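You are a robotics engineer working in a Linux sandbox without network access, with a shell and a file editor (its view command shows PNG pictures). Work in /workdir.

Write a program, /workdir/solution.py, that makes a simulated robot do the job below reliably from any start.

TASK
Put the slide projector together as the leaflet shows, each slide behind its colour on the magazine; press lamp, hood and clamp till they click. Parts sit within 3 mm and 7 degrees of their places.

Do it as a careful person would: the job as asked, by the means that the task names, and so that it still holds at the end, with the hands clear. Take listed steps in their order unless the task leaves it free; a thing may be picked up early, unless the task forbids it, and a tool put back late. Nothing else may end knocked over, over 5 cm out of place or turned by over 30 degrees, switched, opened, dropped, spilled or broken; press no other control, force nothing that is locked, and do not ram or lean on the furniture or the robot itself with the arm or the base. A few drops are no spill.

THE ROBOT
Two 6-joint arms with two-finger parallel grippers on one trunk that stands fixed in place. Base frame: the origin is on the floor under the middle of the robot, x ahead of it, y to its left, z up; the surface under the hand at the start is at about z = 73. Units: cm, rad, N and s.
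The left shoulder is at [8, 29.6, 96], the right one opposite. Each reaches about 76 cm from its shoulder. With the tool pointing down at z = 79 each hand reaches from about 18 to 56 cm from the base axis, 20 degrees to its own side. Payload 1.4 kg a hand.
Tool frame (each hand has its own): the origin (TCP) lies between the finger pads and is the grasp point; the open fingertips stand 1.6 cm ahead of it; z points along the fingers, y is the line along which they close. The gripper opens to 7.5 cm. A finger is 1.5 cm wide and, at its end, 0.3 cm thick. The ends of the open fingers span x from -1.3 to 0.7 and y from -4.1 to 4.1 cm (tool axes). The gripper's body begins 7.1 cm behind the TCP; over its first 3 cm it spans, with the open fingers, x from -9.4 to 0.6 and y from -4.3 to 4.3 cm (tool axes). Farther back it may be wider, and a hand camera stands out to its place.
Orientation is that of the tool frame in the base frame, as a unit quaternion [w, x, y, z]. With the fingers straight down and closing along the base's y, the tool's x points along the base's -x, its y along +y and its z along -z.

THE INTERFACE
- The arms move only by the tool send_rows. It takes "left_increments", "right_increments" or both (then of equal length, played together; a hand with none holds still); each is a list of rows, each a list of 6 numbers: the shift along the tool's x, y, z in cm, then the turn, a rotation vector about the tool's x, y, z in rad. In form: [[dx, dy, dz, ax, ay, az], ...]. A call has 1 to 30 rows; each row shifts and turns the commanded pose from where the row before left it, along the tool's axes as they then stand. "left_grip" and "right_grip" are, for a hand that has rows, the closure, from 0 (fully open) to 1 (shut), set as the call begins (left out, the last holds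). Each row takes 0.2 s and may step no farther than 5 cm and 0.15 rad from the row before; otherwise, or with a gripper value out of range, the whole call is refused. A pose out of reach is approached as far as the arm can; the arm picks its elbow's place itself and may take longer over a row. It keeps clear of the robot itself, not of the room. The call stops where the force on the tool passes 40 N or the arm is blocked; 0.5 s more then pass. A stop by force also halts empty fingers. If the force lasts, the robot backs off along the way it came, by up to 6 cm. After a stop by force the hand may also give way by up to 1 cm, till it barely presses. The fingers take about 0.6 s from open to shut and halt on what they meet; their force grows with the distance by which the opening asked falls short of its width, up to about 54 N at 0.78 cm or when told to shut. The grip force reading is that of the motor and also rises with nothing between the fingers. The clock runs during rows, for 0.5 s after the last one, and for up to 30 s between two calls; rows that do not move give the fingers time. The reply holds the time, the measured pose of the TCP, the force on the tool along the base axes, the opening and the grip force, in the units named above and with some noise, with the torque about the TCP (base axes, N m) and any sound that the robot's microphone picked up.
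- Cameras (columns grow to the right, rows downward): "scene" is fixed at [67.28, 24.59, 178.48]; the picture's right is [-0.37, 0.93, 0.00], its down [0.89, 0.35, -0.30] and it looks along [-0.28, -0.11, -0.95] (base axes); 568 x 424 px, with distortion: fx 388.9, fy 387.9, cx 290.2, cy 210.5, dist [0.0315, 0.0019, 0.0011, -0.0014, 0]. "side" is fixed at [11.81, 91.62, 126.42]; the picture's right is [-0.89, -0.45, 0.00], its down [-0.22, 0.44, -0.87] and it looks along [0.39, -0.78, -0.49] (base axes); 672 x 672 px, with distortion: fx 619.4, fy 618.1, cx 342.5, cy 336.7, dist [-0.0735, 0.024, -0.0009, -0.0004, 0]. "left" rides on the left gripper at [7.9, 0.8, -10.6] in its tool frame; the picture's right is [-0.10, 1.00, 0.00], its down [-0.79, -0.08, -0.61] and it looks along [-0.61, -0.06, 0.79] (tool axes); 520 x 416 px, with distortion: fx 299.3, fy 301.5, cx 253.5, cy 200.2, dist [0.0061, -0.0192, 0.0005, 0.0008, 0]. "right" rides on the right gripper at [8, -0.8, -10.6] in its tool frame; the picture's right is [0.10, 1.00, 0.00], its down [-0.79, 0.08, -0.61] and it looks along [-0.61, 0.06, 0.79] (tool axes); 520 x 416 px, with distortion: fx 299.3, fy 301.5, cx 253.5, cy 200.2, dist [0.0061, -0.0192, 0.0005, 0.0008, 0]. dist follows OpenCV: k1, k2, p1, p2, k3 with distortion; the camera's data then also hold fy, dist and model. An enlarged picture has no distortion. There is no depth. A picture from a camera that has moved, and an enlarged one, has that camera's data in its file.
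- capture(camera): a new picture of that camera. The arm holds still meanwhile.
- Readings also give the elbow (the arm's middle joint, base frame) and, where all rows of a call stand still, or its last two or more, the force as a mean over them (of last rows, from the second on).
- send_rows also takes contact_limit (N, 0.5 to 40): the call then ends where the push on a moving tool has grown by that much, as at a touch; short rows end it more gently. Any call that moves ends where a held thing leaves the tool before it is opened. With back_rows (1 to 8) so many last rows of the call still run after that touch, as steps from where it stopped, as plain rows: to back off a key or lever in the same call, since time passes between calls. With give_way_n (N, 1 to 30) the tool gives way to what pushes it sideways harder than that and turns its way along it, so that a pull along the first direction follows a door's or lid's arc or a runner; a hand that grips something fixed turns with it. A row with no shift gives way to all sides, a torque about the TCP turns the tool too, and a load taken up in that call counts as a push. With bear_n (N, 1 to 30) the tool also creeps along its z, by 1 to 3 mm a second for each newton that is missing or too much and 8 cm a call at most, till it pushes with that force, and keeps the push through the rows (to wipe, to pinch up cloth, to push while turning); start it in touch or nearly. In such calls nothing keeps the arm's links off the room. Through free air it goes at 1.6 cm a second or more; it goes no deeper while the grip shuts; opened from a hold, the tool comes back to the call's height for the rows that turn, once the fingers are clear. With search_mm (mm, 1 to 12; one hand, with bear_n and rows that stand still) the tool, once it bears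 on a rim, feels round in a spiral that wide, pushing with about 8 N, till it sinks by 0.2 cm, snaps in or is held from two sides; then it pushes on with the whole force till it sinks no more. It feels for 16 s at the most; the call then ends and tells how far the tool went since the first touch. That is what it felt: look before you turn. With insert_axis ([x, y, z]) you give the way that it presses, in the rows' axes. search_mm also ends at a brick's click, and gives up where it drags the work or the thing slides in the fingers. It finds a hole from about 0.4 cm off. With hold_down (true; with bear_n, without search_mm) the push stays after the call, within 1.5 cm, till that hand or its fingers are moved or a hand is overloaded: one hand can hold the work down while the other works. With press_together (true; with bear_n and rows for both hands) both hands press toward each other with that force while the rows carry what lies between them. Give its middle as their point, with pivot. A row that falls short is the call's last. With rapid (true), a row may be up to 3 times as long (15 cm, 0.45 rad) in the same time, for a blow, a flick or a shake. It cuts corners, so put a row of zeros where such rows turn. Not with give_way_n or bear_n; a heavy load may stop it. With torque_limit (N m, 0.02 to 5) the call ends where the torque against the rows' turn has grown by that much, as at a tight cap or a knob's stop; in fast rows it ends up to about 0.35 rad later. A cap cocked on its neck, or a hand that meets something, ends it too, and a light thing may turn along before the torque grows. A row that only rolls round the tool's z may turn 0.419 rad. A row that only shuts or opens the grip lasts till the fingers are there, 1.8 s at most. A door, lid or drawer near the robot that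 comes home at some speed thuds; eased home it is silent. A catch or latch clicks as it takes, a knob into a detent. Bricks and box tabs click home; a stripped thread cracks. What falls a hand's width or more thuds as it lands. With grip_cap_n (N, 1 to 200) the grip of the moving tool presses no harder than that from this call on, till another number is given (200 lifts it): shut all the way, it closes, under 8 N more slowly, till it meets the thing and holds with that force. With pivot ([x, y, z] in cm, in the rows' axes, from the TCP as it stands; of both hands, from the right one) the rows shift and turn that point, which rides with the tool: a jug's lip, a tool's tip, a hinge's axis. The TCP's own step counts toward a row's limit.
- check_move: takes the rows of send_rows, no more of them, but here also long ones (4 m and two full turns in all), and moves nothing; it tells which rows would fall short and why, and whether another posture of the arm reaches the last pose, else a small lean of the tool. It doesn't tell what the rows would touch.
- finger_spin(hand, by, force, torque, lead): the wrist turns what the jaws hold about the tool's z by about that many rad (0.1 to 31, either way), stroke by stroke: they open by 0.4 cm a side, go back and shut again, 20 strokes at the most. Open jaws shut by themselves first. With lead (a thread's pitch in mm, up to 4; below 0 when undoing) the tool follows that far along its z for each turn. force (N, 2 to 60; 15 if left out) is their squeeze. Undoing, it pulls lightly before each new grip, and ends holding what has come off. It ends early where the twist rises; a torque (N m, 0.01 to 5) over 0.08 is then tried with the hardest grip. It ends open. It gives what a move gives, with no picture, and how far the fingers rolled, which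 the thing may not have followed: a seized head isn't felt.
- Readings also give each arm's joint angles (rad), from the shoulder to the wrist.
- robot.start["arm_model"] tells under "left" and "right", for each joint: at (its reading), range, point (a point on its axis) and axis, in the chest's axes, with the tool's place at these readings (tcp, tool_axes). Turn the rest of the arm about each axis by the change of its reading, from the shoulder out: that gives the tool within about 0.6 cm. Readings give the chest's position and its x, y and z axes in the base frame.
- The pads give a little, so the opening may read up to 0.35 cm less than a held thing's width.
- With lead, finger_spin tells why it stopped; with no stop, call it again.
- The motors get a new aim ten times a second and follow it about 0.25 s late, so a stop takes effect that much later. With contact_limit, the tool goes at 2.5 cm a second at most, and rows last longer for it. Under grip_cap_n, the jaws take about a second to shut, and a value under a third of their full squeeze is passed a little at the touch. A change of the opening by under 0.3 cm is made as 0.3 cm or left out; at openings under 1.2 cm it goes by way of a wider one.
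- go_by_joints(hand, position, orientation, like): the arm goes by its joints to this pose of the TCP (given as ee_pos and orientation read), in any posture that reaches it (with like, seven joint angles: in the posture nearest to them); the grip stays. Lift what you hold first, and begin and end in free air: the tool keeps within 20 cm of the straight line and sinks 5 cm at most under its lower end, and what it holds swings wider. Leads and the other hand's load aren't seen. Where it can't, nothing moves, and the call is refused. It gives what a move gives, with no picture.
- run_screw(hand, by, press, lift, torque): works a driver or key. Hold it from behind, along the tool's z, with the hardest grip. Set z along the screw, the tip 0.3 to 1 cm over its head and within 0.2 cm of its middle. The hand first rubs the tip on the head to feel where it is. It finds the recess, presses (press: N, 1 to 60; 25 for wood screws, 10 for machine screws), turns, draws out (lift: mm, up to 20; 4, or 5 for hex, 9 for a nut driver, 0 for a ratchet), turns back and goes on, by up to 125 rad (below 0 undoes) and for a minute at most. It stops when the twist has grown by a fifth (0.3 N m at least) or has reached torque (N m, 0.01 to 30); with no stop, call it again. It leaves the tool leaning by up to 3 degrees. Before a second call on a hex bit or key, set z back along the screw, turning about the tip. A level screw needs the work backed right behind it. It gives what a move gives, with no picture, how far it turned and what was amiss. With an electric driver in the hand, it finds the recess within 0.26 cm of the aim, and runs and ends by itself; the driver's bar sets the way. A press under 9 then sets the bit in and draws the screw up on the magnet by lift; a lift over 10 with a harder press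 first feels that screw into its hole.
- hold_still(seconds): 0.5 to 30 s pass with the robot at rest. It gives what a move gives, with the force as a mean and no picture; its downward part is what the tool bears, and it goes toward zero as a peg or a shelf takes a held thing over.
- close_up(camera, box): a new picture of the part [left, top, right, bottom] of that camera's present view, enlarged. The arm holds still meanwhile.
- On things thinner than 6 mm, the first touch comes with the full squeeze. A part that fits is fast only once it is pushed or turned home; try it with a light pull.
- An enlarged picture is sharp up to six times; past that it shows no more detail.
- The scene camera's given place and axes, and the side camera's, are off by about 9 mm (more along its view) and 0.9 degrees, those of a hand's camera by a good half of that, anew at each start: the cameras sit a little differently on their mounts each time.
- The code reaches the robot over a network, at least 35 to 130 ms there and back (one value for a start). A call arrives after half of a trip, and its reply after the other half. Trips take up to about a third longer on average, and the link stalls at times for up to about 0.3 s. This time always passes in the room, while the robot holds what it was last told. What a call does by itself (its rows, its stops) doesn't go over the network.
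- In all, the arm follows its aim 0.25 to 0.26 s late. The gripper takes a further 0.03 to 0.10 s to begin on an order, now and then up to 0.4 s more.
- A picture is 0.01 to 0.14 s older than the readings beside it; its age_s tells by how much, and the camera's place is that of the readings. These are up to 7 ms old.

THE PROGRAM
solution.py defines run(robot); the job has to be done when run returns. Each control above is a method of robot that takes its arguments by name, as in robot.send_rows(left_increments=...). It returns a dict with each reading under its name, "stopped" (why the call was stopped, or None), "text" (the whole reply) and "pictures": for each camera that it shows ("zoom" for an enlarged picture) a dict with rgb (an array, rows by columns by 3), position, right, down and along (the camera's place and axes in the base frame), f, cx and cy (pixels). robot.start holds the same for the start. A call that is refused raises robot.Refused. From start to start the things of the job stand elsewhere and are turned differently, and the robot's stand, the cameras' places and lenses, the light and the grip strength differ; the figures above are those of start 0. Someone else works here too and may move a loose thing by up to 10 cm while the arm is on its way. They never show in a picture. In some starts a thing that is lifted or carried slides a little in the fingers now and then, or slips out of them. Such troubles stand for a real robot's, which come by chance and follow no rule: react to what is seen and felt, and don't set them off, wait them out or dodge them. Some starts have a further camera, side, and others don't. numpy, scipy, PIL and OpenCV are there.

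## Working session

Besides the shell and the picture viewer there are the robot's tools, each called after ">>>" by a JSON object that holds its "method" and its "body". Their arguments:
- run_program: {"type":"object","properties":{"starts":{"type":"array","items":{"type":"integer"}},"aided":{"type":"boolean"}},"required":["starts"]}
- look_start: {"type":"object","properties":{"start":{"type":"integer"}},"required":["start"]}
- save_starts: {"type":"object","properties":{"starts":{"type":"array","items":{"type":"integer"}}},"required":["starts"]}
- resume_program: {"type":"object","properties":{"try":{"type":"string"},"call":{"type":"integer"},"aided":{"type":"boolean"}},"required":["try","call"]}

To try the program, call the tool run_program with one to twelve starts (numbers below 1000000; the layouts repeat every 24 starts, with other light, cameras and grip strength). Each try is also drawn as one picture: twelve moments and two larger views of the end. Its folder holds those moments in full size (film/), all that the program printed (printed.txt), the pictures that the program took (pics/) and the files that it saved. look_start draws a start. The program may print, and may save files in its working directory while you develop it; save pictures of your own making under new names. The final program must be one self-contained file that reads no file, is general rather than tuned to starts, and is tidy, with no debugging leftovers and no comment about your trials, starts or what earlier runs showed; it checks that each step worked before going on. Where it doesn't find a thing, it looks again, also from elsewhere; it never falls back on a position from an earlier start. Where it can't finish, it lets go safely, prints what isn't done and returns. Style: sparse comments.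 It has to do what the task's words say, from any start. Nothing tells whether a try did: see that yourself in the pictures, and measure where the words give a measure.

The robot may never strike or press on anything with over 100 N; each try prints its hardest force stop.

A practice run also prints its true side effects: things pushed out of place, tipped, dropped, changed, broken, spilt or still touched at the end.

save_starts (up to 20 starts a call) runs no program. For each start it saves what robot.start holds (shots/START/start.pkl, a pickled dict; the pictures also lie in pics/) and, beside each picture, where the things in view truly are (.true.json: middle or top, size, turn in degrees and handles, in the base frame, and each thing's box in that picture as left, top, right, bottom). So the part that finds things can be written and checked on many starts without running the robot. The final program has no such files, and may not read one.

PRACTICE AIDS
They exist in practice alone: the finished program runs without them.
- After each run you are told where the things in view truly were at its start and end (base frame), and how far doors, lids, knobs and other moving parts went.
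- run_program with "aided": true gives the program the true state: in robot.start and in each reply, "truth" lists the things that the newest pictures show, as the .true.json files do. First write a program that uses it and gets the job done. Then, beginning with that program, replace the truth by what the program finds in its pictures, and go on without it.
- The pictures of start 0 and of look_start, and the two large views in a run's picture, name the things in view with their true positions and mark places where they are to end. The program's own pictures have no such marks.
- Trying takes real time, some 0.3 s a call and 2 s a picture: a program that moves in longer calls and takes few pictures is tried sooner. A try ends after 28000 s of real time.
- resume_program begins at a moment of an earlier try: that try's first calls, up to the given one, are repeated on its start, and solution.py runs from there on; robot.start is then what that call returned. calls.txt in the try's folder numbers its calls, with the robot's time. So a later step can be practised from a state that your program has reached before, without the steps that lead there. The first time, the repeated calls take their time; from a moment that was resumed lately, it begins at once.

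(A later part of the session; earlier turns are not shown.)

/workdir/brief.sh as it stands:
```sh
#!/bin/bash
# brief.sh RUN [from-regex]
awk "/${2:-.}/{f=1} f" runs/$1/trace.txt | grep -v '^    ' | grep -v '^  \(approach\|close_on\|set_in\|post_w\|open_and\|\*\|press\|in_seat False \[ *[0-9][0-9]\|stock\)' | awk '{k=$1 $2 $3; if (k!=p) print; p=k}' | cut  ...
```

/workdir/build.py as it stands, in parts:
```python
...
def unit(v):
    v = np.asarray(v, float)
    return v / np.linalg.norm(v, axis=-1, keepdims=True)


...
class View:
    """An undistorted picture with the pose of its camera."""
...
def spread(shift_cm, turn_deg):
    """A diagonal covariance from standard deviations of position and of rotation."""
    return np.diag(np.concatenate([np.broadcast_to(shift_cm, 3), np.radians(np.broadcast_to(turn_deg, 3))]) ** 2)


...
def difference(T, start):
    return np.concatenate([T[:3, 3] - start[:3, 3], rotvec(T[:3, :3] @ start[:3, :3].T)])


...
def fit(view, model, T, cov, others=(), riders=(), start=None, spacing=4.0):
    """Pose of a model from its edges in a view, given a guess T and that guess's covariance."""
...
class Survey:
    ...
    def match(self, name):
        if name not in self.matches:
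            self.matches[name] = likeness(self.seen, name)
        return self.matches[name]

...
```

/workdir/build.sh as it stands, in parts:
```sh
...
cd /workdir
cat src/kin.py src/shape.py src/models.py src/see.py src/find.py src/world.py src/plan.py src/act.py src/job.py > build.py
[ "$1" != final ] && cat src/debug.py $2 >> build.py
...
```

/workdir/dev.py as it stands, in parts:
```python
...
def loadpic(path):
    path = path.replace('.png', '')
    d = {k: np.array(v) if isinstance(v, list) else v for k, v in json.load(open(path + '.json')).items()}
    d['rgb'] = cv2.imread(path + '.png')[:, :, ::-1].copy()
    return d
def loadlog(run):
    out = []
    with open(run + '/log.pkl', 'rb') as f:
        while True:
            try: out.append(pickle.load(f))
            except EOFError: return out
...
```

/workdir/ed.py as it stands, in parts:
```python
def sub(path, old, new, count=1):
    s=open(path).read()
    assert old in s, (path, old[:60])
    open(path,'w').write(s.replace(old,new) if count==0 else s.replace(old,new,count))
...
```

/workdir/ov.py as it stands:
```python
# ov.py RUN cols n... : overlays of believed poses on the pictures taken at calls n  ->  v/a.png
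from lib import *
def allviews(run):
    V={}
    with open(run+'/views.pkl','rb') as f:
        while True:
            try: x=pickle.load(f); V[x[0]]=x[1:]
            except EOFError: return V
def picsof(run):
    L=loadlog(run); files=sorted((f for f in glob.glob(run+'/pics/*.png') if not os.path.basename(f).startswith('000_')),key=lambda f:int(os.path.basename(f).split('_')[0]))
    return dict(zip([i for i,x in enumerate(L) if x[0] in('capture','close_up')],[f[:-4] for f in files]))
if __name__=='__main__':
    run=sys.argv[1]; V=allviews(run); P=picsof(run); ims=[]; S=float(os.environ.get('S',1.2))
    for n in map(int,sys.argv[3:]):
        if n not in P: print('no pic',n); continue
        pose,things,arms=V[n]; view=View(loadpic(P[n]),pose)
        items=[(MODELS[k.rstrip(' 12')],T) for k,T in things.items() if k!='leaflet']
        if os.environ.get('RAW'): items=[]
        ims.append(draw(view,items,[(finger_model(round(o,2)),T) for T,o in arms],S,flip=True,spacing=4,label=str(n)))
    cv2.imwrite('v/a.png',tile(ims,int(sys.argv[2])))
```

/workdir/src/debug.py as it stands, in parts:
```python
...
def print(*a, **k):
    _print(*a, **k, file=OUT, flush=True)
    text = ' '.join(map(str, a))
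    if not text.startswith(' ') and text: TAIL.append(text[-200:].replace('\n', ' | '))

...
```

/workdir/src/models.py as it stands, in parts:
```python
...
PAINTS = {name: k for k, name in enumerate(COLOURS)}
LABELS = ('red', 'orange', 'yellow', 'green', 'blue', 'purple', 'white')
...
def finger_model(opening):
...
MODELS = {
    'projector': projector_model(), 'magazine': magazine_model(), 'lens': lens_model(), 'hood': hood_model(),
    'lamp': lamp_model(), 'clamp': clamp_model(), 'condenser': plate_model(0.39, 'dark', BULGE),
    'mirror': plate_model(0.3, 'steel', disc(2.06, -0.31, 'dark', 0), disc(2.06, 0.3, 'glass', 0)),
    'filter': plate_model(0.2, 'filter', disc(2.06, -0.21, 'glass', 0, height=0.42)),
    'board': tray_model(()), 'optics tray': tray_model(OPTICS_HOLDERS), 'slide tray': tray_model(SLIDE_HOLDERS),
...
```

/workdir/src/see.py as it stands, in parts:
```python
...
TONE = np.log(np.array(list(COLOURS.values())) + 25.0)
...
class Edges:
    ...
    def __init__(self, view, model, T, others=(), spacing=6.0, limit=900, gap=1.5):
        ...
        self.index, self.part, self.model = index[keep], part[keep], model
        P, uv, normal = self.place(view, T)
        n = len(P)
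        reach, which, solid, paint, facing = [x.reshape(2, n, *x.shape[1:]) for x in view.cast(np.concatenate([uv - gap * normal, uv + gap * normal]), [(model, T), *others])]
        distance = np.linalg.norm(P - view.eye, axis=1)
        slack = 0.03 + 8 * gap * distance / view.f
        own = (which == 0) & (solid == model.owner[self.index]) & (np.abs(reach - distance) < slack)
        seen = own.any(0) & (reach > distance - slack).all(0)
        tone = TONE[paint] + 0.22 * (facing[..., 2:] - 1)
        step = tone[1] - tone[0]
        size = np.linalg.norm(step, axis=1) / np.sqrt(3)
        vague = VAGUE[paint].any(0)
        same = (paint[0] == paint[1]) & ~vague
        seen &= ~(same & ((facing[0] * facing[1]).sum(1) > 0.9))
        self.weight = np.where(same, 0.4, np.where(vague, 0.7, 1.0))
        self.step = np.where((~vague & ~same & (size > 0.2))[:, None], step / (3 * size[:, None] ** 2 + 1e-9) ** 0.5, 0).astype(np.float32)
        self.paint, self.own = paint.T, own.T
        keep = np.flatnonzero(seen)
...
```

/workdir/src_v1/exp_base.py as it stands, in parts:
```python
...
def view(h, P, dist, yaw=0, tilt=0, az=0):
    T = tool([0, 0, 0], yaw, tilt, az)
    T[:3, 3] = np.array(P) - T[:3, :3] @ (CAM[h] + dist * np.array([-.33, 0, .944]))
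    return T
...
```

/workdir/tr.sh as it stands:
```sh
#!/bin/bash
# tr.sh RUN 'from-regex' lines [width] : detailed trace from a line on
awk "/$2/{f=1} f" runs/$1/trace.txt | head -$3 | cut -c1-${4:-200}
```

```bash
cd /workdir && ./brief.sh 020_start3 | head -70; sed -n 100,160p runs/020_start3/trace.txt | cut -c1-190
```

```text
 found missing []
 == lamp (call 25, t=47.1)
  plan_haul L g=244 w=6.40 cost=0.42 skew=0 tilts 30>30 via [42.03 10.88 72.96] up [-0.  0.  1.] 0.8s
  plan_pick L g=97 w=2.20 cost=4.25 skew=0 tilts 0>0 via [34.5 22.6 74.1] up [-1.  0.  0.] 1.7s
  plan_place L g=0 w=2.09 cost=4.21 skew=0 tilts 0>0 via [34.5 22.6 74.1] up [-1.  0.  0.] 1.1s
  plan_pick L g=393 w=2.20 cost=1.59 skew=0 tilts 30>60  0.3s
  plan_place L g=0 w=2.12 cost=0.91 skew=0 tilts 0>60  0.2s
the lamp has slid in the fingers
  plan_place L g=0 w=2.12 cost=0.82 skew=0 tilts 0>60  0.1s
  in_seat True [0.04 0.17 0.42] [-8.12  3.99  3.17]
no click lamp
  plan_haul L g=76 w=0.80 cost=0.72 skew=0 tilts 30>30 via [42.6  10.65 72.94] up [-0.  0.  1.] 0.0s
  plan_pick L g=215 w=2.20 cost=0.12 skew=0 tilts 8>7  0.6s
  plan_place L g=0 w=2.09 cost=0.00 skew=0 tilts 0>7  0.3s
  in_seat True [0.01 0.1  0.16] [-8.09  4.    3.1 ]
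  clicked True
  in_seat True [0.02 0.07 0.23] [-8.07  4.    3.07]
 == mirror (call 186, t=400.1)
  plan_pick L g=216 w=0.60 cost=0.13 skew=0 tilts 0>0  0.2s
  plan_place L g=0 w=0.55 cost=0.00 skew=0 tilts 0>0  0.1s
  in_seat True [ 0.01 -0.01  0.49] [-11.     3.99   6.29]
 == condenser 1 (call 211, t=446.5)
  plan_pick L g=483 w=5.00 cost=0.28 skew=0 tilts 7>7  0.3s
  plan_place L g=0 w=4.93 cost=0.13 skew=0 tilts 0>8  0.3s
  in_seat True [ 0.01 -0.05  0.81] [-5.01  4.    6.25]
 == condenser 2 (call 236, t=492.0)
  plan_pick L g=146 w=0.78 cost=0.32 skew=0 tilts 7>7  0.3s
  plan_place L g=0 w=0.70 cost=0.15 skew=0 tilts 0>7  0.3s
  in_seat True [ 0.03 -0.05  1.17] [-0.58  4.01  6.25]
 == filter (call 262, t=543.0)
  plan_pick L g=216 w=0.40 cost=0.11 skew=0 tilts 0>0  0.4s
  plan_place L g=0 w=0.35 cost=0.00 skew=0 tilts 0>1  0.4s
  in_seat True [ 0.02 -0.01  0.69] [-2.81  4.02  6.29]
 == hood (call 287, t=588.0)
  plan_pick L g=55 w=2.90 cost=0.72 skew=0 tilts 23>22  0.0s
  plan_place L g=0 w=2.99 cost=0.34 skew=0 tilts 0>22  0.0s
  in_seat True [0.13 0.09 0.24] [-5.85  4.02  3.09]
  clicked True
  in_seat True [0.12 0.04 0.33] [-5.83  3.99  3.04]
 == lens (call 335, t=680.2)
  plan_pick R g=154 w=3.82 cost=0.99 skew=0 tilts 30>30  0.3s
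  plan_place R g=0 w=3.68 cost=0.28 skew=0 tilts 0>30  0.2s
  in_seat True [ 0.08 -0.02  0.15] [9.03 3.94 6.28]
 == clamp (call 366, t=749.4)
  plan_pick R g=2281 w=3.77 cost=8.40 skew=0 tilts 34>45 via [ 62.77 -26.64  75.03] up [-1.  0.  0.] 1.2s
  plan_place R g=0 w=3.62 cost=5.59 skew=0 tilts 0>45 via [ 61.94 -27.63  75.03] up [-1.  0.  0.] 1.1s
  plan_pick R g=199 w=5.38 cost=3.79 skew=0 tilts 23>22 via [ 55.33 -24.14  75.03] up [-1.  0.  0.] 1.1s
  plan_place R g=0 w=5.16 cost=3.84 skew=0 tilts 0>21 via [ 55.33 -24.14  75.03] up [-1.  0.  0.] 1.1s
  plan_pick R g=203 w=5.38 cost=1.06 skew=0 tilts 37>53  0.1s
  plan_place R g=0 w=5.16 cost=0.74 skew=0 tilts 0>50  0.1s
  in_seat True [0.03 0.11 1.01] [8.38 3.96 5.36]
  clicked True
  in_seat True [0.03 0.05 0.67] [8.38 3.98 5.3 ]
 == magazine (call 459, t=959.6)
  plan_pick R g=355 w=5.67 cost=0.65 skew=0 tilts 15>15  0.1s
  plan_place R g=0 w=5.63 cost=0.56 skew=0 tilts 0>15  0.0s
  in_seat True [0.05 0.02 0.42] [ 1.03 -4.86  3.02]
  labels
  labels ['green', 'red', 'white', 'blue', 'yellow', 'purple', 'orange']
 == green (call 488, t=1028.0)
  plan_pick R g=224 w=0.30 cost=0.48 skew=0 tilts 30>30  0.2s
  plan_place R g=0 w=0.26 cost=0.29 skew=0 tilts 0>29  0.2s
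  in_seat True [ 0.04 -0.02  1.09] [-4.54  0.02  2.85]
 == red (call 512, t=1079.5)
  plan_pick L g=220 w=0.30 cost=0.51 skew=0 tilts 15>15  0.2s
  plan_place L g=0 w=0.26 cost=0.05 skew=0 tilts 0>14  0.2s
  in_seat True [ 0.07 -0.03  1.23] [-2.96  0.05  2.85]
 == white (call 539, t=1139.1)
  plan_pick R g=222 w=0.30 cost=0.75 skew=0 tilts 22>22  0.2s
  plan_place R g=0 w=0.26 cost=0.19 skew=0 tilts 0>21  0.2s
    #81 t=183.6 l n=9 [59.97, 22.69, 88.65] F[1.0, 0.7, 0.7] op=2.12/27.9 
  post_witness (call 81)
    @82 l   projector 0.60/812/c1 d=0.16,0.3;   slide tra 0.68/42/c0 d=0.03,0.0;  *lamp 0.83/129/c0 d=0.00,0.1
    @83 r   projector 0.58/900/c0 d=0.02,0.0;   optics tr 0.58/80/c0 d=0.01,0.0;  *lamp 0.63/104/c0 d=0.02,0.1
    #84 t=185.9 l n=6 [59.99, 22.24, 83.15] F[-0.1, -0.3, 0.2] op=2.12/27.6 
    #85 t=189.5 l n=15 [59.73, 22.28, 81.62] F[-0.6, -0.5, -1.2] op=2.12/27.7 
    @86 l   projector 0.71/621/c1 d=0.12,0.1;  *lamp 0.78/104/c0 d=0.00,0.0
    @87 r   projector 0.60/866/c0 d=0.01,0.0;   optics tr 0.51/85/c0 d=0.01,0.0;  *lamp 0.59/88/c0 d=0.03,0.1
    #88 t=193.4 l n=14 [59.93, 22.24, 81.66] F[2.1, 0.4, -0.6] op=2.12/28.0 
    #89 t=196.8 l n=14 [60.0, 22.28, 82.04] F[2.3, -0.4, -1.1] op=2.12/27.7 
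    #90 t=200.6 l n=16 [60.12, 22.21, 80.99] F[-4.2, 1.9, 3.8] op=2.12/27.5 
    feel left [ 0.09 -0.07  1.09]
    #91 t=204.6 l n=17 [60.02, 22.37, 79.98] F[0.6, -1.3, 1.9] op=2.12/28.3 
    bear [-0.04  0.11 -1.  ]
  open_and_leave (call 91)
    #92 t=205.8 l n=3 [60.06, 22.24, 80.05] F[-1.4, -0.4, 0.7] op=2.12/27.7 
    #93 t=206.9 l n=2 [60.05, 22.25, 80.07] F[-1.2, -0.5, 0.3] op=2.81/0.1 
    #94 t=210.5 l n=15 [59.47, 22.98, 81.7] F[-1.3, -0.1, 0.0] op=2.81/0.0 
    #95 t=212.3 l n=6 [58.2, 24.13, 86.9] F[0.8, 0.0, -0.6] op=2.81/0.0 
    @96 r   projector 0.62/900/c0 d=0.00,0.0;   optics tr 0.54/85/c0 d=0.01,0.0;  *lamp 0.72/107/c1 d=0.16,0.4
    #97 t=215.2 l n=10 [56.05, 24.47, 86.87] F[-1.2, -0.2, 0.1] op=7.51/0.1 
    @98 l   projector 0.58/900/c0 d=0.20,0.2;  *lamp 0.77/113/c1 d=0.03,0.4
  in_seat True [0.04 0.17 0.42] [-8.12  3.99  3.17]
  press
    #99 t=220.6 l n=22 [60.9, 21.52, 88.23] F[-0.7, 0.3, 0.4] op=2.99/0.2 
    @100 l   projector 0.58/900/c0 d=0.09,0.1;   optics tr 0.61/152/c1 d=0.03,0.1;  *lamp 0.72/70/c0 d=0.01,0.1
    #101 t=224.9 l n=17 [61.03, 21.41, 85.33] F[-1.6, 1.2, -0.8] op=0.0/2.4 
    @102 l   projector 0.59/900/c0 d=0.09,0.1;   optics tr 0.58/154/c1 d=0.01,0.1;  *lamp 0.69/61/c0 d=0.02,0.1
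    #103 t=228.6 l n=14 [60.88, 21.53, 84.81] F[-1.5, -0.1, -1.3] op=0.0/2.5 
    #104 t=230.9 l n=9 [61.2, 21.49, 84.37] F[0.9, 0.6, 1.1] op=0.0/2.8 
    #105 t=232.7 l n=6 [61.29, 21.87, 84.1] F[-2.6, -0.1, 5.5] op=0.0/2.8 
    #106 t=234.3 l n=5 [61.41, 21.79, 83.91] F[-0.8, 0.3, 10.2] op=0.0/2.0 
    #107 t=235.9 l n=5 [61.35, 21.85, 83.73] F[-1.9, 1.0, 12.6] op=0.0/2.5 
    #108 t=237.5 l n=5 [61.33, 21.94, 83.6] F[-1.4, -0.1, 18.1] op=0.0/2.6 
    #109 t=239.1 l n=5 [61.25, 21.93, 83.42] F[-4.5, 0.2, 22.9] op=0.0/2.1 
    #110 t=240.7 l n=5 [61.05, 22.04, 82.81] F[-2.5, -0.2, 26.0] op=0.0/2.8 
    #111 t=242.3 l n=5 [60.98, 22.04, 82.45] F[-4.5, 0.3, 32.0] op=0.0/2.1 
    #112 t=245.5 l n=13 [61.61, 21.78, 84.2] F[-3.0, 0.3, 2.8] op=0.0/2.4 
    #113 t=247.1 l n=5 [60.93, 21.55, 87.09] F[-0.9, -0.6, -0.9] op=2.99/0.1 
no click lamp
  press
    #114 t=247.9 l n=1 [60.96, 21.6, 87.66] F[1.9, 0.3, -0.1] op=2.99/0.0 
    @115 l   projector 0.57/900/c0 d=0.11,0.1;   optics tr 0.61/153/c1 d=0.02,0.1;  *lamp 0.71/68/c0 d=0.01,0.1
    #116 t=252.2 l n=17 [61.0, 21.52, 85.15] F[-2.1, -0.4, 0.3] op=0.0/29.2 
    @117 l   projector 0.59/900/c1 d=0.10,0.1;   optics tr 0.59/150/c1 d=0.01,0.0;  *lamp 0.69/62/c0 d=0.02,0.1
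    #118 t=255.8 l n=14 [60.98, 21.52, 85.0] F[1.4, 0.3, 0.8] op=0.0/29.2 
    #119 t=258.4 l n=10 [61.12, 21.41, 84.34] F[-2.2, 0.0, -0.1] op=0.0/29.2 
    #120 t=260.2 l n=6 [61.14, 21.75, 84.12] F[-1.0, -0.5, 5.5] op=0.0/29.3 
    #121 t=261.8 l n=5 [61.4, 21.77, 83.87] F[-1.6, 0.4, 8.3] op=0.0/29.3 
    #122 t=263.4 l n=5 [61.34, 21.9, 83.71] F[-1.4, -0.3, 14.9] op=0.0/29.3 
    #123 t=265.0 l n=5 [61.3, 21.9, 83.57] F[-2.2, -0.2, 18.2] op=0.0/29.8 
    #124 t=266.6 l n=5 [61.23, 21.83, 83.37] F[-4.1, 0.6, 23.0] op=0.0/29.3 
    #125 t=268.2 l n=5 [60.99, 22.0, 82.62] F[-3.6, -0.6, 25.2] op=0.0/29.2 
    #126 t=269.8 l n=5 [60.96, 22.04, 82.43] F[-5.6, 0.3, 32.4] op=0.0/29.3 
    #127 t=273.1 l n=13 [61.64, 21.88, 84.27] F[1.4, 0.6, 4.0] op=0.0/30.0 
    #128 t=274.7 l n=5 [60.92, 21.55, 87.26] F[-0.3, -0.4, -0.2] op=2.99/0.1 
no click lamp
  plan_haul L g=76 w=0.80 cost=0.72 skew=0 tilts 30>30 via [42.6  10.65 72.94] up [-0.  0.  1.] 0.0s
  approach (call 128)
  plan_haul L g=76 w=0.80 cost=0.72 skew=0 tilts 30>30 via [42.6  10.65 72.94] up [-0.  0.  1.] 0.0s
    #129 t=280.7 r n=26 [12.77, -57.01, 102.46] F[0.3, 0.4, -1.5] op=7.51/0.1 
```

```bash
cd /workdir && cat src/shape.py | sed -n 1,158p; grep -n "def \|^class " src/kin.py
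```

```text
NEAR, BUNCH = 2.5, 12


def bunched(P):
    """An order of points in which each run of BUNCH lies close together."""
    if len(P) <= BUNCH:
        return np.arange(len(P))
    halves = np.split(np.argsort(P[:, np.ptp(P, axis=0).argmax()], kind='stable'), [-(-len(P) // (2 * BUNCH)) * BUNCH])
    return np.concatenate([k[bunched(P[k])] for k in halves])


class Solid:
    """A convex body lofted through rings of points. Edges: 'all', 'outline' (rounded bodies) or 'none'."""

    def __init__(self, rings, paint, edges='all'):
        V = np.array(rings, float)
        m, n = V.shape[:2]
        N = np.roll(V, -1, 1)
        normals = np.concatenate([np.cross(N[1:] - V[:-1], V[1:] - N[:-1]).reshape(-1, 3), np.cross(V[[0, -1]], N[[0, -1]]).sum(1)])
        points = np.concatenate([V[:-1].reshape(-1, 3), V[[0, -1], 0]])
        self.points = V.reshape(-1, 3)
        normals = unit(normals)
        normals *= np.sign(((points - self.points.mean(0)) * normals).sum(1))[:, None]
        self.normals, self.offsets = normals, (normals @ self.points.T).max(1)
        side = np.arange((m - 1) * n).reshape(m - 1, n)
        faces = np.vstack([np.full(n, side.size), side, np.full(n, side.size + 1)])
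        self.a = np.concatenate([self.points, V[:-1].reshape(-1, 3)])
        self.b = np.concatenate([N.reshape(-1, 3), V[1:].reshape(-1, 3)])
        self.n1 = normals[np.concatenate([faces[:-1].ravel(), side.ravel()])]
        self.n2 = normals[np.concatenate([faces[1:].ravel(), np.roll(side, 1, 1).ravel()])]
        self.crease = ((self.n1 * self.n2).sum(1) < 0.88) & (edges == 'all')
        self.paint, self.drawn = paint, edges != 'none'
        self.slanted = (np.abs(normals).max(1) < 0.99).any() and np.ptp(self.points, axis=0).min() > 0.5 and n in (3, 24)


def lift(outline, z, axis=2):
    ring = np.column_stack([outline, np.full(len(outline), z)])
    return ring[:, [[2, 0, 1], [0, 2, 1], [0, 1, 2]][axis]]


def rectangle(x0, x1, y0, y1, radius=0.0, steps=4):
    (x0, x1), (y0, y1) = sorted((x0, x1)), sorted((y0, y1))
    if not radius:
        return np.array([[x1, y1], [x0, y1], [x0, y0], [x1, y0]])
    a = np.linspace(0, np.pi / 2, steps)
    corners = rectangle(x0 + radius, x1 - radius, y0 + radius, y1 - radius)
    return np.vstack([c + radius * np.column_stack([np.cos(a + k * np.pi / 2), np.sin(a + k * np.pi / 2)]) for k, c in enumerate(corners)])


def circle(radius, centre=(0, 0), n=24):
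    a = np.arange(n) * 2 * np.pi / n
    return radius * np.column_stack([np.cos(a), np.sin(a)]) + centre


def prism(outline, lo, hi, paint, axis=2, edges='all'):
    return Solid([lift(outline, lo, axis), lift(outline, hi, axis)], paint, edges)


def box(x0, x1, y0, y1, z0, z1, paint, edges='all'):
    return prism(rectangle(x0, x1, y0, y1), z0, z1, paint, 2, edges)


def bevelled(x0, x1, y0, y1, z0, z1, depth, cuts, paint):
    """A box whose end at z1 is drawn in by cuts = (at x0, at x1, at y0, at y1) over the last depth."""
    sx, sy, sz = np.sign([x1 - x0, y1 - y0, z1 - z0])
    foot, top = rectangle(x0, x1, y0, y1), rectangle(x0 + sx * cuts[0], x1 - sx * cuts[1], y0 + sy * cuts[2], y1 - sy * cuts[3])
    return Solid([lift(foot, z0), lift(foot, z1 - sz * depth), lift(top, z1)], paint)


def rounded(x0, x1, y0, y1, z0, z1, corner, fillet, paint, foot=True, steps=3):
    a = np.linspace(0, np.pi / 2, 3)
    levels = [(z0 + fillet * (1 - np.cos(t)), fillet * (1 - np.sin(t))) for t in a] if foot else [(z0, 0)]
    levels += [(z1 - fillet * (1 - np.sin(t)), fillet * (1 - np.cos(t))) for t in a]
    return Solid([lift(rectangle(x0 + d, x1 - d, y0 + d, y1 - d, max(corner - d, 0.02), steps), z) for z, d in levels], paint, 'outline')


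def lathe(profile, paint, axis=2, centre=(0, 0), edges='all'):
    return Solid([lift(circle(r, centre), z, axis) for z, r in profile], paint, edges)


class Model:
    def __init__(self, solids):
        self.solids = solids
        drawn = [(k, s) for k, s in enumerate(solids) if s.drawn] or [(0, solids[0])]
        for name in ('a', 'b', 'n1', 'n2', 'crease'):
            setattr(self, name, np.concatenate([getattr(s, name) for _, s in drawn]))
        self.owner = np.concatenate([np.full(len(s.a), k) for k, s in drawn])
        self.low = np.array([s.points.min(0) for s in solids])
        self.high = np.array([s.points.max(0) for s in solids])
        self.points = np.concatenate([s.points for s in solids])
        self.corners = np.array(list(product(*zip(self.low.min(0), self.high.max(0)))))
        self.centre = self.corners.mean(0)
        self.radius = np.linalg.norm(self.points - self.centre, axis=1).max()
        size = self.high - self.low
        area = np.bincount([PAINTS[s.paint] for s in solids], (size * np.roll(size, 1, 1)).sum(1))
        self.shares = {k: a / area.sum() for k, a in enumerate(area) if a and k > PAINTS['glass']}
        self.field = None

    def distance(self, P):
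        """Distance of points from the body, up to NEAR, read from a grid that is made at first use."""
        cell, corner = max(0.06, self.radius / 170), self.low.min(0) - NEAR
        if self.field is None:
            self.field = np.full(((self.high.max(0) + NEAR - corner) / cell + 1).astype(int), NEAR, np.float16)
            for s, low, high in zip(self.solids, self.low, self.high):
                lo, hi = ((low - NEAR - corner) / cell + 1e-6).astype(int), ((high + NEAR - corner) / cell + 1 - 1e-6).astype(int)
                X = np.ix_(*[np.float32(c + cell * np.arange(a, b)) for c, a, b in zip(corner, lo, hi)])
                d = np.sqrt(sum(np.maximum(np.maximum(float(a) - x, x - float(b)), 0) ** 2 for x, a, b in zip(X, low, high)))
                for n, offset in zip(s.normals.tolist(), s.offsets.tolist()) if s.slanted else ():
                    d = np.maximum(d, n[0] * X[0] + n[1] * X[1] + (n[2] * X[2] - offset))
                part = self.field[lo[0]:hi[0], lo[1]:hi[1], lo[2]:hi[2]]
                part[:] = np.minimum(part, d)
        i, j, k = np.moveaxis(((P - corner) / cell + 0.5).astype(np.int32), -1, 0)
        return self.field.ravel()[np.ravel_multi_index((i, j, k), self.field.shape, mode='clip')].astype(np.float32)

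    @lru_cache(None)
    def skin(self, spacing):
        """Points along the edges and across the faces of the body."""
        out = []
        for s, low, high in zip(self.solids, self.low, self.high):
            grid = np.stack(np.meshgrid(*[np.linspace(a, b, int((b - a) / spacing) + 2) for a, b in zip(low, high)]), -1).reshape(-1, 3)
            depth = (grid @ s.normals.T - s.offsets).max(1)
            steps = np.linspace(0, 1, int((high - low).max() / spacing) + 2)[:, None, None]
            out += [grid[np.abs(depth) < 0.05], (s.a + steps * (s.b - s.a)).reshape(-1, 3)]
        out = np.concatenate(out)
        out = out[np.unique(np.rint(out / (0.8 * spacing)), axis=0, return_index=True)[1]]
        return out[bunched(out)]


def cast(origin, rays, scene):
    """First hits of unit rays on a list of (model, pose) before the table: range, model, solid, paint and normal."""
    n = len(rays)
    reach, normal = np.full(n, 1e4), np.tile(EZ, (n, 1))
    which, solid, paint = np.full(n, -1), np.full(n, -1), np.where(rays[:, 2] < -0.2, PAINTS['table'], 0)
    for k, (model, T) in enumerate(scene):
        o, D = (origin - T[:3, 3]) @ T[:3, :3], rays @ T[:3, :3]
        c = model.centre - o
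        near = np.flatnonzero(c @ c - (D @ c) ** 2 < model.radius ** 2)
        if not len(near):
            continue
        slope = (1 / (D[near] + 1e-9)).astype(np.float32)
        enter, leave = -np.inf, np.inf
        for i in range(3):
            t0 = (model.low[:, i] - o[i] - 1e-3).astype(np.float32)[:, None] * slope[:, i]
            t1 = (model.high[:, i] - o[i] + 1e-3).astype(np.float32)[:, None] * slope[:, i]
            enter, leave = np.maximum(enter, np.minimum(t0, t1)), np.minimum(leave, np.maximum(t0, t1))
        inside = (enter < leave) & (leave > 0) & (enter < reach[near])
        for j in np.flatnonzero(inside.any(1)):
            s, i = model.solids[j], near[inside[j]]
            along = D[i] @ s.normals.T + 1e-12
            t = (s.offsets - s.normals @ o) / along
            front = np.where(along < 0, t, -np.inf)
            face, first = front.argmax(1), front.max(1)
            hit = (first < np.where(along > 0, t, np.inf).min(1)) & (first > 0) & (first < reach[i] - 1e-4)
            i = i[hit]
            reach[i], which[i], solid[i], paint[i], normal[i] = first[hit], k, j, PAINTS[s.paint], s.normals[face[hit]] @ T[:3, :3].T
    return reach, which, solid, paint, normal
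14:def unit(v):
19:def rot(axis, angle=1.0):
23:def rotvec(R):
27:def frame(R=np.eye(3), p=(0, 0, 0)):
33:def shift(x, y=None, z=None):
37:def turn(axis, angle):
41:def inv(T):
45:def apply(T, P):
49:def wrap(a):
53:def carry(start, end):
60:class Kinematics:
63:    def __init__(self, model, chest):
87:    def _angles(self, T):
105:    def solve(self, T):
111:    def chain(self, q):
119:    def forward(self, q):
```

```bash
cd /workdir && grep -n -B8 "heard" runs/020_start3/trace.txt | grep '#' | cut -c1-170; grep -h -B1 "heard" runs/020_start15/trace.txt | cut -c1-170; python - <<'E'
from dev import loadlog
import numpy as np
from scipy.spatial.transform import Rotation as R
L=loadlog('runs/020_start3')
for i in range(103,113):
    r=L[i][2]; w,x,y,z=r['left_orientation']; M=R.from_quat([x,y,z,w]).as_matrix()
    print(i, r['left_ee_pos'], np.round(M[:,2],2), np.round(M[:,1],2), np.round(np.array(r['left_ee_pos'])+1.5*M[:,2],2), r['left_wrist_force'], r['left_moment'])
E
```

```text
219-    #174 t=383.4 l n=22 [49.54, 19.92, 86.0] F[1.3, 0.2, 0.5] op=2.99/0.0 
221-    #176 t=387.2 l n=15 [49.57, 19.81, 84.88] F[2.8, -0.5, 0.3] op=0.0/28.9 
223-    #178 t=390.9 l n=14 [49.38, 19.88, 84.47] F[0.1, 0.4, -1.7] op=0.0/27.9 
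224-    #179 t=393.3 l n=9 [49.52, 19.96, 84.06] F[-1.1, 0.4, 0.0] op=0.0/28.9 
225-    #180 t=394.7 l n=4 [49.42, 19.94, 83.91] F[-2.6, 0.1, 3.8] op=0.0/28.7 
226-    #181 t=395.9 l n=3 [49.5, 20.11, 83.82] F[-1.7, 0.7, 8.7] op=0.0/28.4 
227:    #182 t=397.1 l n=3 [49.55, 20.09, 83.64] F[-0.2, -0.2, 13.8] op=0.0/28.7  heard: snap
439-    #323 t=664.5 l n=15 [49.71, 17.15, 87.66] F[-2.0, -0.6, -0.2] op=0.0/2.4 
441-    #325 t=668.2 l n=14 [49.61, 17.38, 87.39] F[-0.6, 0.2, 1.0] op=0.0/2.5 
442-    #326 t=670.7 l n=10 [49.89, 17.39, 86.68] F[-1.1, -0.4, 0.9] op=0.0/3.0 
443-    #327 t=672.1 l n=4 [49.83, 17.5, 86.55] F[0.0, 0.8, 4.3] op=0.0/2.1 
444-    #328 t=673.3 l n=3 [49.87, 17.5, 86.47] F[1.0, -0.1, 10.0] op=0.0/2.6 
445-    #329 t=674.5 l n=3 [49.82, 17.5, 86.35] F[-1.6, 0.2, 13.8] op=0.0/2.7 
446-    #330 t=675.7 l n=3 [49.85, 17.56, 86.27] F[1.1, -0.6, 17.8] op=0.0/2.5 
447:    #331 t=676.9 l n=3 [49.76, 17.57, 86.08] F[-0.3, -1.1, 19.2] op=0.0/2.4  heard: snap
611-    #446 t=935.7 l n=18 [50.13, 3.16, 88.44] F[-1.2, 0.1, 0.9] op=3.13/0.1 
613-    #448 t=940.0 l n=17 [50.21, 3.1, 85.27] F[-0.4, 0.0, 1.2] op=0.0/0.0 
615-    #450 t=943.6 l n=14 [49.96, 3.18, 84.83] F[0.2, -0.4, 0.5] op=0.0/0.0 
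616-    #451 t=946.2 l n=10 [50.12, 3.03, 84.31] F[2.0, -0.8, -0.2] op=0.0/0.0 
617-    #452 t=947.8 l n=5 [50.14, 3.28, 84.07] F[-0.4, -1.1, 4.5] op=0.0/0.0 
618-    #453 t=949.2 l n=4 [50.01, 3.15, 83.91] F[-3.1, 1.4, 9.3] op=0.0/0.1 
619:    #454 t=950.6 l n=4 [50.08, 3.31, 83.71] F[-0.4, 0.1, 12.7] op=0.0/0.0  heard: snap
    #84 t=190.7 l n=3 [48.61, 14.27, 83.38] F[0.1, 0.0, 17.8] op=0.0/10.2 
    #85 t=191.8 l n=3 [48.4, 14.33, 83.24] F[-0.8, -0.3, 20.8] op=0.0/11.0  heard: snap
--
    #232 t=468.7 l n=3 [48.53, 11.78, 86.01] F[-1.9, 0.4, 17.1] op=0.0/0.0 
    #233 t=469.9 l n=3 [48.55, 11.83, 85.87] F[-0.9, -0.2, 21.1] op=0.0/0.3  heard: snap
--
    #327 t=673.0 r n=4 [47.91, -1.89, 83.4] F[-2.2, -0.4, 18.1] op=0.0/23.5 
    #328 t=674.5 r n=4 [47.75, -1.92, 83.12] F[-0.8, 0.5, 22.0] op=0.0/23.8  heard: snap
103 [60.88, 21.53, 84.81] [ 0.27 -0.1  -0.96] [-0.96 -0.16 -0.25] [61.28 21.38 83.37] [-1.5, -0.1, -1.3] [-0.03, 0.01, 0.0]
104 [61.2, 21.49, 84.37] [ 0.29 -0.1  -0.95] [-0.95 -0.16 -0.27] [61.63 21.34 82.94] [0.9, 0.6, 1.1] [0.01, 0.0, -0.02]
105 [61.29, 21.87, 84.1] [ 0.29 -0.08 -0.95] [-0.95 -0.16 -0.27] [61.72 21.74 82.67] [-2.6, -0.1, 5.5] [0.01, 0.02, 0.02]
106 [61.41, 21.79, 83.91] [ 0.29 -0.08 -0.95] [-0.95 -0.16 -0.28] [61.85 21.67 82.48] [-0.8, 0.3, 10.2] [0.07, -0.01, 0.01]
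107 [61.35, 21.85, 83.73] [ 0.29 -0.08 -0.95] [-0.95 -0.16 -0.27] [61.78 21.73 82.3 ] [-1.9, 1.0, 12.6] [0.08, -0.01, 0.02]
108 [61.33, 21.94, 83.6] [ 0.29 -0.08 -0.95] [-0.95 -0.15 -0.28] [61.76 21.83 82.17] [-1.4, -0.1, 18.1] [0.08, 0.03, -0.01]
109 [61.25, 21.93, 83.42] [ 0.29 -0.08 -0.96] [-0.95 -0.15 -0.27] [61.68 21.82 81.99] [-4.5, 0.2, 22.9] [0.07, 0.01, 0.05]
110 [61.05, 22.04, 82.81] [ 0.28 -0.07 -0.96] [-0.95 -0.15 -0.26] [61.46 21.93 81.37] [-2.5, -0.2, 26.0] [0.15, 0.0, 0.0]
111 [60.98, 22.04, 82.45] [ 0.28 -0.07 -0.96] [-0.95 -0.15 -0.26] [61.39 21.94 81.01] [-4.5, 0.3, 32.0] [0.11, -0.05, 0.04]
112 [61.61, 21.78, 84.2] [ 0.31 -0.08 -0.95] [-0.94 -0.15 -0.3 ] [62.08 21.67 82.78] [-3.0, 0.3, 2.8] [-0.03, 0.03, -0.03]
```

```bash
cd /workdir && ./tr.sh 020_start2 '== green' 32 170; echo; grep -n "has moved\|did not close" runs/020_start3/trace.txt; grep -h -o "\*\(green\|red\|white\|blue\|yellow\|purple\|orange\|filter\|mirror\|condenser\)[?!]* [0-9./c]* d=[0-9.,]*" runs/020_start{3,15}/trace.txt | awk '{print}' | grep '[?!]' | tr '\n' ';'
```

```text
 == green (call 354, t=740.6)
  in_seat False [34.85 -2.48  2.04] [29.65 -6.94  0.47]
  approach (call 354)
  plan_pick R g=218 w=0.30 cost=0.15 skew=0 tilts 7>7  0.2s
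    #355 t=744.7 r n=13 [31.42, -31.93, 85.13] F[1.4, -0.3, -0.2] op=4.14/0.2 
    @356 r   slide tra 0.57/747/c1 d=0.14,0.2;  *green 0.44/116/c1 d=0.48,10.0
  plan_pick R g=218 w=0.30 cost=-0.34 skew=0 tilts 12>7  0.2s
  close_on (call 356)
    #357 t=746.9 r n=5 [31.21, -32.57, 86.47] F[-2.3, 1.0, -0.1] op=4.14/0.0 
    #358 t=751.1 r n=18 [31.54, -32.17, 81.42] F[0.3, -0.5, 0.5] op=1.25/0.1 
    @359 r   slide tra 0.58/719/c1 d=0.12,0.1;  *green? 0.43/115/c0 d=0.04,0.1
    #360 t=756.2 r n=21 [31.67, -31.68, 78.64] F[-0.4, 0.0, -0.1] op=1.25/0.0 
    #361 t=757.5 r n=2 [31.63, -31.86, 78.61] F[-0.1, 0.3, 1.1] op=0.38/30.6 
    #362 t=759.3 r n=3 [31.54, -32.18, 80.34] F[0.5, -0.2, -2.2] op=0.27/28.3 
    #363 t=761.6 r n=8 [30.51, -32.23, 88.57] F[-0.1, -0.1, -3.6] op=0.27/28.9 
    @364 r   slide tra!! 0.08/460/c1 d=0.00,0.0;   projector!! 0.34/89/c2 d=0.00,0.0;  *green!! 0.37/68/c2 d=0.00,0.0
  plan_place R g=0 w=0.38 cost=0.00 skew=0 tilts 0>7  0.1s
  set_in (call 364)
    #365 t=766.5 r n=18 [40.28, 1.22, 89.79] F[-2.0, -1.4, -0.9] op=0.27/27.8  heard: thud
  post_witness (call 365)
    #366 t=771.4 l n=21 [24.98, 24.3, 105.45] F[0.3, -0.4, -0.2] op=7.45/0.0 
    @367 r   projector 0.53/430/c0 d=0.15,0.2;   magazine 0.66/900/c1 d=0.05,0.0;   hood 0.86/519/c1 d=0.03,0.1;   optics tr 0.63/136/c1 d=0.04,0.1;  *green 0.47/89/c1 d=
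    @368 l   magazine 0.66/900/c3 d=0.63,0.4;   projector 0.49/329/c1 d=0.05,0.0;   hood 0.85/724/c0 d=0.01,0.0;   slide tra!! 0.05/210/c0 d=0.00,0.0;  *green 0.59/229/c2
    #369 t=774.8 r n=8 [40.2, 1.28, 85.3] F[-0.2, -0.9, -0.1] op=0.27/27.8 
    #370 t=778.6 r n=16 [40.15, 1.25, 83.93] F[-0.5, 0.3, -0.2] op=0.27/27.7 
    @371 r   magazine 0.65/900/c1 d=0.14,0.2;   projector 0.59/364/c0 d=0.04,0.0;   hood 0.84/505/c1 d=0.02,0.0;   optics tr 0.57/142/c1 d=0.04,0.1;  *green? 0.37/86/c1 d
    @372 l   projector 0.51/355/c1 d=0.04,0.0;   magazine 0.66/667/c0 d=0.01,0.0;   hood 0.85/646/c0 d=0.01,0.0;   slide tra!! 0.03/67/c0 d=0.00,0.0;  *green 0.67/214/c4 
    #373 t=782.9 r n=14 [40.19, 1.3, 83.2] F[-1.0, 0.3, 2.6] op=0.27/28.1 
    feel left [0.1  0.07 1.09]
    #374 t=786.2 r n=13 [39.97, 1.15, 81.91] F[-0.5, -1.3, -0.8] op=0.27/28.2 
    bear [-0.11 -0.09 -1.32]
    #375 t=789.2 r n=12 [40.11, 1.22, 81.19] F[-0.4, -1.6, -0.1] op=0.27/27.5 

987:the green has moved
1002:the fingers did not close on the green
1024:the fingers did not close on the green
*filter? 0.40/67/c2 d=0.02,0.3;*green? 0.42/89/c0 d=0.02,1.2;*purple!! 0.33/90/c1 d=0.00,0.0;*purple? 0.43/94/c0 d=0.03,0.8;*orange? 0.45/74/c1 d=0.01,0.3;*green!! 0.17/257/c6 d=0.00,0.0;*green? 0.41/107/c5 d=0.05,0.7;*green!! 0.35/97/c10 d=0.00,0.0;*green!! 0.27/90/c2 d=0.00,0.0;*green!! 0.39/84/c13 d=0.00,0.0;*green!! 0.57/182/c41 d=0.00,0.0;*red? 0.37/188/c2 d=0.02,0.5;*blue? 0.45/88/c0 d=0.03,0.1;*blue? 0.39/191/c1 d=0.02,0.2;*purple? 0.45/85/c0 d=0.01,0.2;*filter? 0.43/94/c1 d=0.02,0.2;*green!! 0.36/76/c1 d=0.00,0.0;*green!! 0.45/84/c8 d=0.00,0.0;*red? 0.43/103/c0 d=0.04,1.0;*red!! 0.34/79/c0 d=0.00,0.0;*red? 0.38/92/c1 d=0.04,1.3;*blue? 0.44/70/c1 d=0.03,0.6;*blue!! 0.34/66/c0 d=0.00,0.0;*blue!! 0.30/93/c0 d=0.00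,0.0;*yellow? 0.45/102/c1 d=0.04,0.4;*yellow? 0.44/103/c1 d=0.01,0.3;*yellow? 0.42/88/c4 d=0.04,0.5;*purple? 0.42/125/c1 d=0.04,0.8;*purple!! 0.29/107/c1 d=0.00,0.0;*purple!! 0.30/111/c1 d=0.00,0.0;*orange? 0.43/101/c0 d=0.03,1.0;*orange? 0.43/99/c0 d=0.01,0.4;*orange? 0.43/78/c1 d=0.03,0.5;*orange!! 0.29/68/c0 d=0.00,0.0;*green? 0.42/169/c3 d=0.02,0.5;*blue!! 0.34/94/c1 d=0.00,0.0;*blue!! 0.35/87/c1 d=0.00,0.0;*purple? 0.45/87/c0 d=0.01,0.2;
```

```bash
cd /workdir && cat lib.py ed.py dev.py | head -70; cat zoomov.py
```

```text
from dev import *
for _f in ('shape', 'models', 'see', 'find', 'world', 'plan', 'act', 'job'):
    exec(compile(open(f'/workdir/src/{_f}.py').read(), f'/workdir/src/{_f}.py', 'exec'))
def getview(path, T=None):
    p = loadpic(path); return View(p, camT(p) if T is None else T)
def draw(view, items, others=(), s=1.5, gamma=.7, flip=False, spacing=2.5, label=''):
    im = cv2.resize((255 * (view.rgb[:, :, ::-1] / 255.) ** gamma).astype(np.uint8), None, fx=s, fy=s, interpolation=cv2.INTER_CUBIC)
    for k, (m, T) in enumerate(items):
        e = Edges(view, m, T, list(others) + [x for j, x in enumerate(items) if j != k], spacing, 6000, 1.0)
        uv = ((e.place(view, T)[1] + .5) * s - .5).round().astype(int)
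        im[uv[:, 1], uv[:, 0]] = np.where(e.weight[:, None] > .5, [(0, 0, 255), (255, 0, 255), (255, 255, 0)][k % 3], (0, 255, 255))
    if flip: im = im[::-1, ::-1].copy()
    cv2.putText(im, label, (3, 12), 0, .45, (0, 255, 255), 1)
    return im
def camcov(view, T, s=1., a=3.):
    tcp = view.eye + 13 * view.pose[:3, 2]; A = carry(tcp, T[:3, 3]); return A @ spread(s, a) @ A.T
def Y(d): return turn(EZ, np.radians(d))
def rundir(s): return f'/workdir/runs/{"009" if s < 12 else "010"}_start{s}'
def mosaic(s):
    d = rundir(s) + '/pics/'
    wide = loadpic(d + '004_scene') if os.path.exists(d + '004_scene.png') else loadpic(sorted(glob.glob(d + '*_scene.png'))[1])
    tiles = [p for p in map(loadpic, sorted(glob.glob(d + '*_zoom.png'))) if p['position'][2] > 130]
    return View(stitch(wide, tiles), camT(wide))
def truth(s): return loadlog(rundir(s))[0][2]['truth']
def tpose(r,h):
    q=r[h+'_orientation']; return frame(Rot.from_quat([q[1],q[2],q[3],q[0]]).as_matrix(),r[h+'_ee_pos'])
def startof(s): return pickle.load(open(f'/workdir/shots/{s}/start.pkl','rb'))
def sub(path, old, new, count=1):
    s=open(path).read()
    assert old in s, (path, old[:60])
    open(path,'w').write(s.replace(old,new) if count==0 else s.replace(old,new,count))
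def cut(path, a, b, new):
    s=open(path).read(); i=s.index(a); j=s.index(b,i) if b else len(s)
    open(path,'w').write(s[:i]+new+s[j:])
import sys, json, pickle, glob, os
sys.path.insert(0, '/workdir/src')
import numpy as np, cv2
np.set_printoptions(precision=3, suppress=True, linewidth=170)
from kin import *
def loadpic(path):
    path = path.replace('.png', '')
    d = {k: np.array(v) if isinstance(v, list) else v for k, v in json.load(open(path + '.json')).items()}
    d['rgb'] = cv2.imread(path + '.png')[:, :, ::-1].copy()
    return d
def loadlog(run):
    out = []
    with open(run + '/log.pkl', 'rb') as f:
        while True:
            try: out.append(pickle.load(f))
            except EOFError: return out
def camT(p): return frame(Rot.from_matrix(np.stack([p['right'], p['down'], p['along']], 1)).as_matrix(), p['position'])
def pproj(p, P, T=None):
    Q = apply(inv(camT(p) if T is None else T), P)
    return Q[..., :2] / Q[..., 2:] * p['f'] + [p['cx'], p['cy']]
def rect(p, F, u0, u1, v0, v1, s=50, T=None, gamma=.7, grid=1):
    U, V = np.meshgrid(np.arange(u0, u1, 1 / s), np.arange(v1, v0, -1 / s))
    px = pproj(p, apply(F, np.stack([U, V, 0 * U], -1)), T).astype(np.float32)
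    im = cv2.remap(p['rgb'], px[..., 0], px[..., 1], cv2.INTER_CUBIC)[:, :, ::-1]
    im = (255 * (im / 255.) ** gamma).astype(np.uint8).copy()
    for u in np.arange(np.ceil(u0), u1, grid):
        for v in np.arange(np.ceil(v0), v1, grid):
            cv2.drawMarker(im, (int(round((u - u0) * s)), int(round((v1 - v) * s))), (0, 255, 255) if u and v else (0, 0, 255), cv2.MARKER_CROSS, 5)
        cv2.putText(im, '%d' % u, (int((u - u0) * s) - 5, 12), 0, .4, (255, 0, 255))
    for v in np.arange(np.ceil(v0), v1, grid): cv2.putText(im, '%d' % v, (2, int((v1 - v) * s) + 4), 0, .4, (255, 0, 255))
    return im
def tile(ims, cols):
    H = max(i.shape[0] for i in ims); W = max(i.shape[1] for i in ims)
    M = np.zeros((H * -(-len(ims) // cols), W * cols, 3), np.uint8)
    for k, i in enumerate(ims): M[k // cols * H:k // cols * H + i.shape[0], k % cols * W:k % cols * W + i.shape[1]] = i
    return M
# zoomov.py RUN thing cols n... : enlarged crops around a thing with its believed outline
from ov import *
run,name=sys.argv[1:3]; V=allviews(run); P=picsof(run); ims=[]; W=int(os.environ.get('W',420))
for n in map(int,sys.argv[4:]):
    pose,things,arms=V[n]; p=loadpic(P[n]); view=View(p,pose); M=MODELS[name.rstrip(' 12')]
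    c=apply(things[name],M.centre); r=float(os.environ.get('R',1.15))*M.radius*view.f/view.depth(c); uv=view.project(c); k=W/2/r
    rgb=cv2.warpAffine(p['rgb'],np.array([[k,0,W/2-k*uv[0]],[0,k,W/2-k*uv[1]]]),(W,W),flags=cv2.INTER_CUBIC)
    v=View(dict(rgb=rgb,f=view.f*k,cx=W/2+k*(view.c[0]-uv[0]),cy=W/2+k*(view.c[1]-uv[1])),pose)
    items=[(M,things[name])]+[(MODELS[q.rstrip(' 12')],T) for q,T in things.items() if q not in('leaflet',name)]
    ims.append(draw(v,[] if os.environ.get('RAW') else items,[(finger_model(round(o,2)),T) for T,o in arms],1,flip=True,spacing=5,label=str(n)))
cv2.imwrite('v/a.png',tile(ims,int(sys.argv[3])))
```

```bash
cd /workdir && cat ov.py | head -20; cat > t8.py <<'E'
# t8.py RUN... : supports of plate fits in recorded views, with the current Edges
from ov import *
rows=[]
for run in sys.argv[1:]:
    V=allviews('runs/'+run); P=picsof('runs/'+run)
    import re
    for line in open(f'runs/{run}/trace.txt'):
        m=re.match(r'\s+@(\d+) .*\*(\w+)([?!]*) ([0-9.]+)/(\d+)',line)
        if not m or m[2] not in (*LABELS,'filter','mirror'): continue
        n=int(m[1]); pose,things,arms=V[n]; view=View(loadpic(P[n]),pose); T=things[m[2]]
        others=[(MODELS[q.rstrip(' 12')],X) for q,X in things.items() if q!=m[2]]+[(finger_model(round(o,2)),X) for X,o in arms]
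        g=abs(T[:3,0]@unit(T[:3,3]-view.eye))
        if g>0.35: continue
        r=fit(view,MODELS[m[2]],T,spread(0.15,2),others)
        d=difference(r.pose,T)
        rows.append((g,run,n,m[2],float(m[4]),int(m[5]),r.support,r.count,r.good,r.fair,np.linalg.norm(d[:3]),np.degrees(np.linalg.norm(d[3:]))))
rows.sort()
for lo,hi in ((0,.04),(.04,.08),(.08,.12),(.12,.16),(.16,.2),(.2,.26),(.26,.35)):
    R=[r for r in rows if lo<=r[0]<hi]
    if R: print(f'{lo}-{hi} n={len(R)} old {np.mean([r[4] for r in R]):.2f}/{np.mean([r[5] for r in R]):.0f} new {np.mean([r[6] for r in R]):.2f}/{np.mean([r[7] for r in R]):.0f} good {np.mean([r[8] for r in R]):.2f} fair {np.mean([r[9] for r in R]):.2f} d {np.mean([r[10] for r in R]):.2f} {np.mean([r[11] for r in R]):.1f}')
E
export OMP_NUM_THREADS=1 OPENBLAS_NUM_THREADS=1; time python t8.py 020_start3 020_start15 020_start2
```

```text
# ov.py RUN cols n... : overlays of believed poses on the pictures taken at calls n  ->  v/a.png
from lib import *
def allviews(run):
    V={}
    with open(run+'/views.pkl','rb') as f:
        while True:
            try: x=pickle.load(f); V[x[0]]=x[1:]
            except EOFError: return V
def picsof(run):
    L=loadlog(run); files=sorted((f for f in glob.glob(run+'/pics/*.png') if not os.path.basename(f).startswith('000_')),key=lambda f:int(os.path.basename(f).split('_')[0]))
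    return dict(zip([i for i,x in enumerate(L) if x[0] in('capture','close_up')],[f[:-4] for f in files]))
if __name__=='__main__':
    run=sys.argv[1]; V=allviews(run); P=picsof(run); ims=[]; S=float(os.environ.get('S',1.2))
    for n in map(int,sys.argv[3:]):
        if n not in P: print('no pic',n); continue
        pose,things,arms=V[n]; view=View(loadpic(P[n]),pose)
        items=[(MODELS[k.rstrip(' 12')],T) for k,T in things.items() if k!='leaflet']
        if os.environ.get('RAW'): items=[]
        ims.append(draw(view,items,[(finger_model(round(o,2)),T) for T,o in arms],S,flip=True,spacing=4,label=str(n)))
    cv2.imwrite('v/a.png',tile(ims,int(sys.argv[2])))
0-0.04 n=19 old 0.61/96 new 0.61/97 good 0.95 fair 1.00 d 0.06 0.5
0.04-0.08 n=81 old 0.55/95 new 0.55/94 good 0.78 fair 0.90 d 0.06 0.8
0.08-0.12 n=55 old 0.50/87 new 0.51/89 good 0.64 fair 0.87 d 0.05 1.1
0.12-0.16 n=7 old 0.57/160 new 0.56/175 good 0.57 fair 1.00 d 0.11 1.8
0.16-0.2 n=7 old 0.65/207 new 0.65/202 good 1.00 fair 1.00 d 0.09 0.9
0.2-0.26 n=19 old 0.67/217 new 0.68/215 good 0.95 fair 1.00 d 0.07 0.9
0.26-0.35 n=24 old 0.71/194 new 0.71/194 good 0.96 fair 0.96 d 0.08 1.0
real	0m11.607s
user	0m10.539s
sys	0m0.557s
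```

```bash
cd /workdir && python - <<'E'
from ed import *
sub('src/see.py',"""        tone = TONE[paint] + 0.22 * (facing[..., 2:] - 1)
""","""        glossy = (which == 0) & (np.abs((facing * unit(P - view.eye)).sum(-1)) < 0.19) & model.plate
        seen &= ~glossy.any(0) | ((which == 0) & ~glossy).any(0)
        paint[glossy] = PAINTS['unknown']
        tone = TONE[paint] + 0.22 * (facing[..., 2:] - 1)
""")
sub('src/shape.py',"""        self.field = None

""","""        self.plate, self.field = np.ptp(self.corners[:, 0]) < 0.7, None

""")
E
export OMP_NUM_THREADS=1 OPENBLAS_NUM_THREADS=1; time python t8.py 020_start3 020_start15 020_start2
```

```text
0-0.04 n=19 old 0.61/96 new 0.61/96 good 0.95 fair 1.00 d 0.06 0.6
0.04-0.08 n=81 old 0.55/95 new 0.54/94 good 0.77 fair 0.90 d 0.05 0.8
0.08-0.12 n=55 old 0.50/87 new 0.51/86 good 0.64 fair 0.89 d 0.06 0.9
0.12-0.16 n=7 old 0.57/160 new 0.59/100 good 0.57 fair 0.71 d 0.07 1.3
0.16-0.2 n=7 old 0.65/207 new 0.69/136 good 1.00 fair 1.00 d 0.09 0.8
0.2-0.26 n=19 old 0.67/217 new 0.69/194 good 1.00 fair 1.00 d 0.05 0.8
0.26-0.35 n=24 old 0.71/194 new 0.71/192 good 0.96 fair 0.96 d 0.08 1.0
real	0m11.795s
user	0m11.332s
sys	0m0.410s
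```

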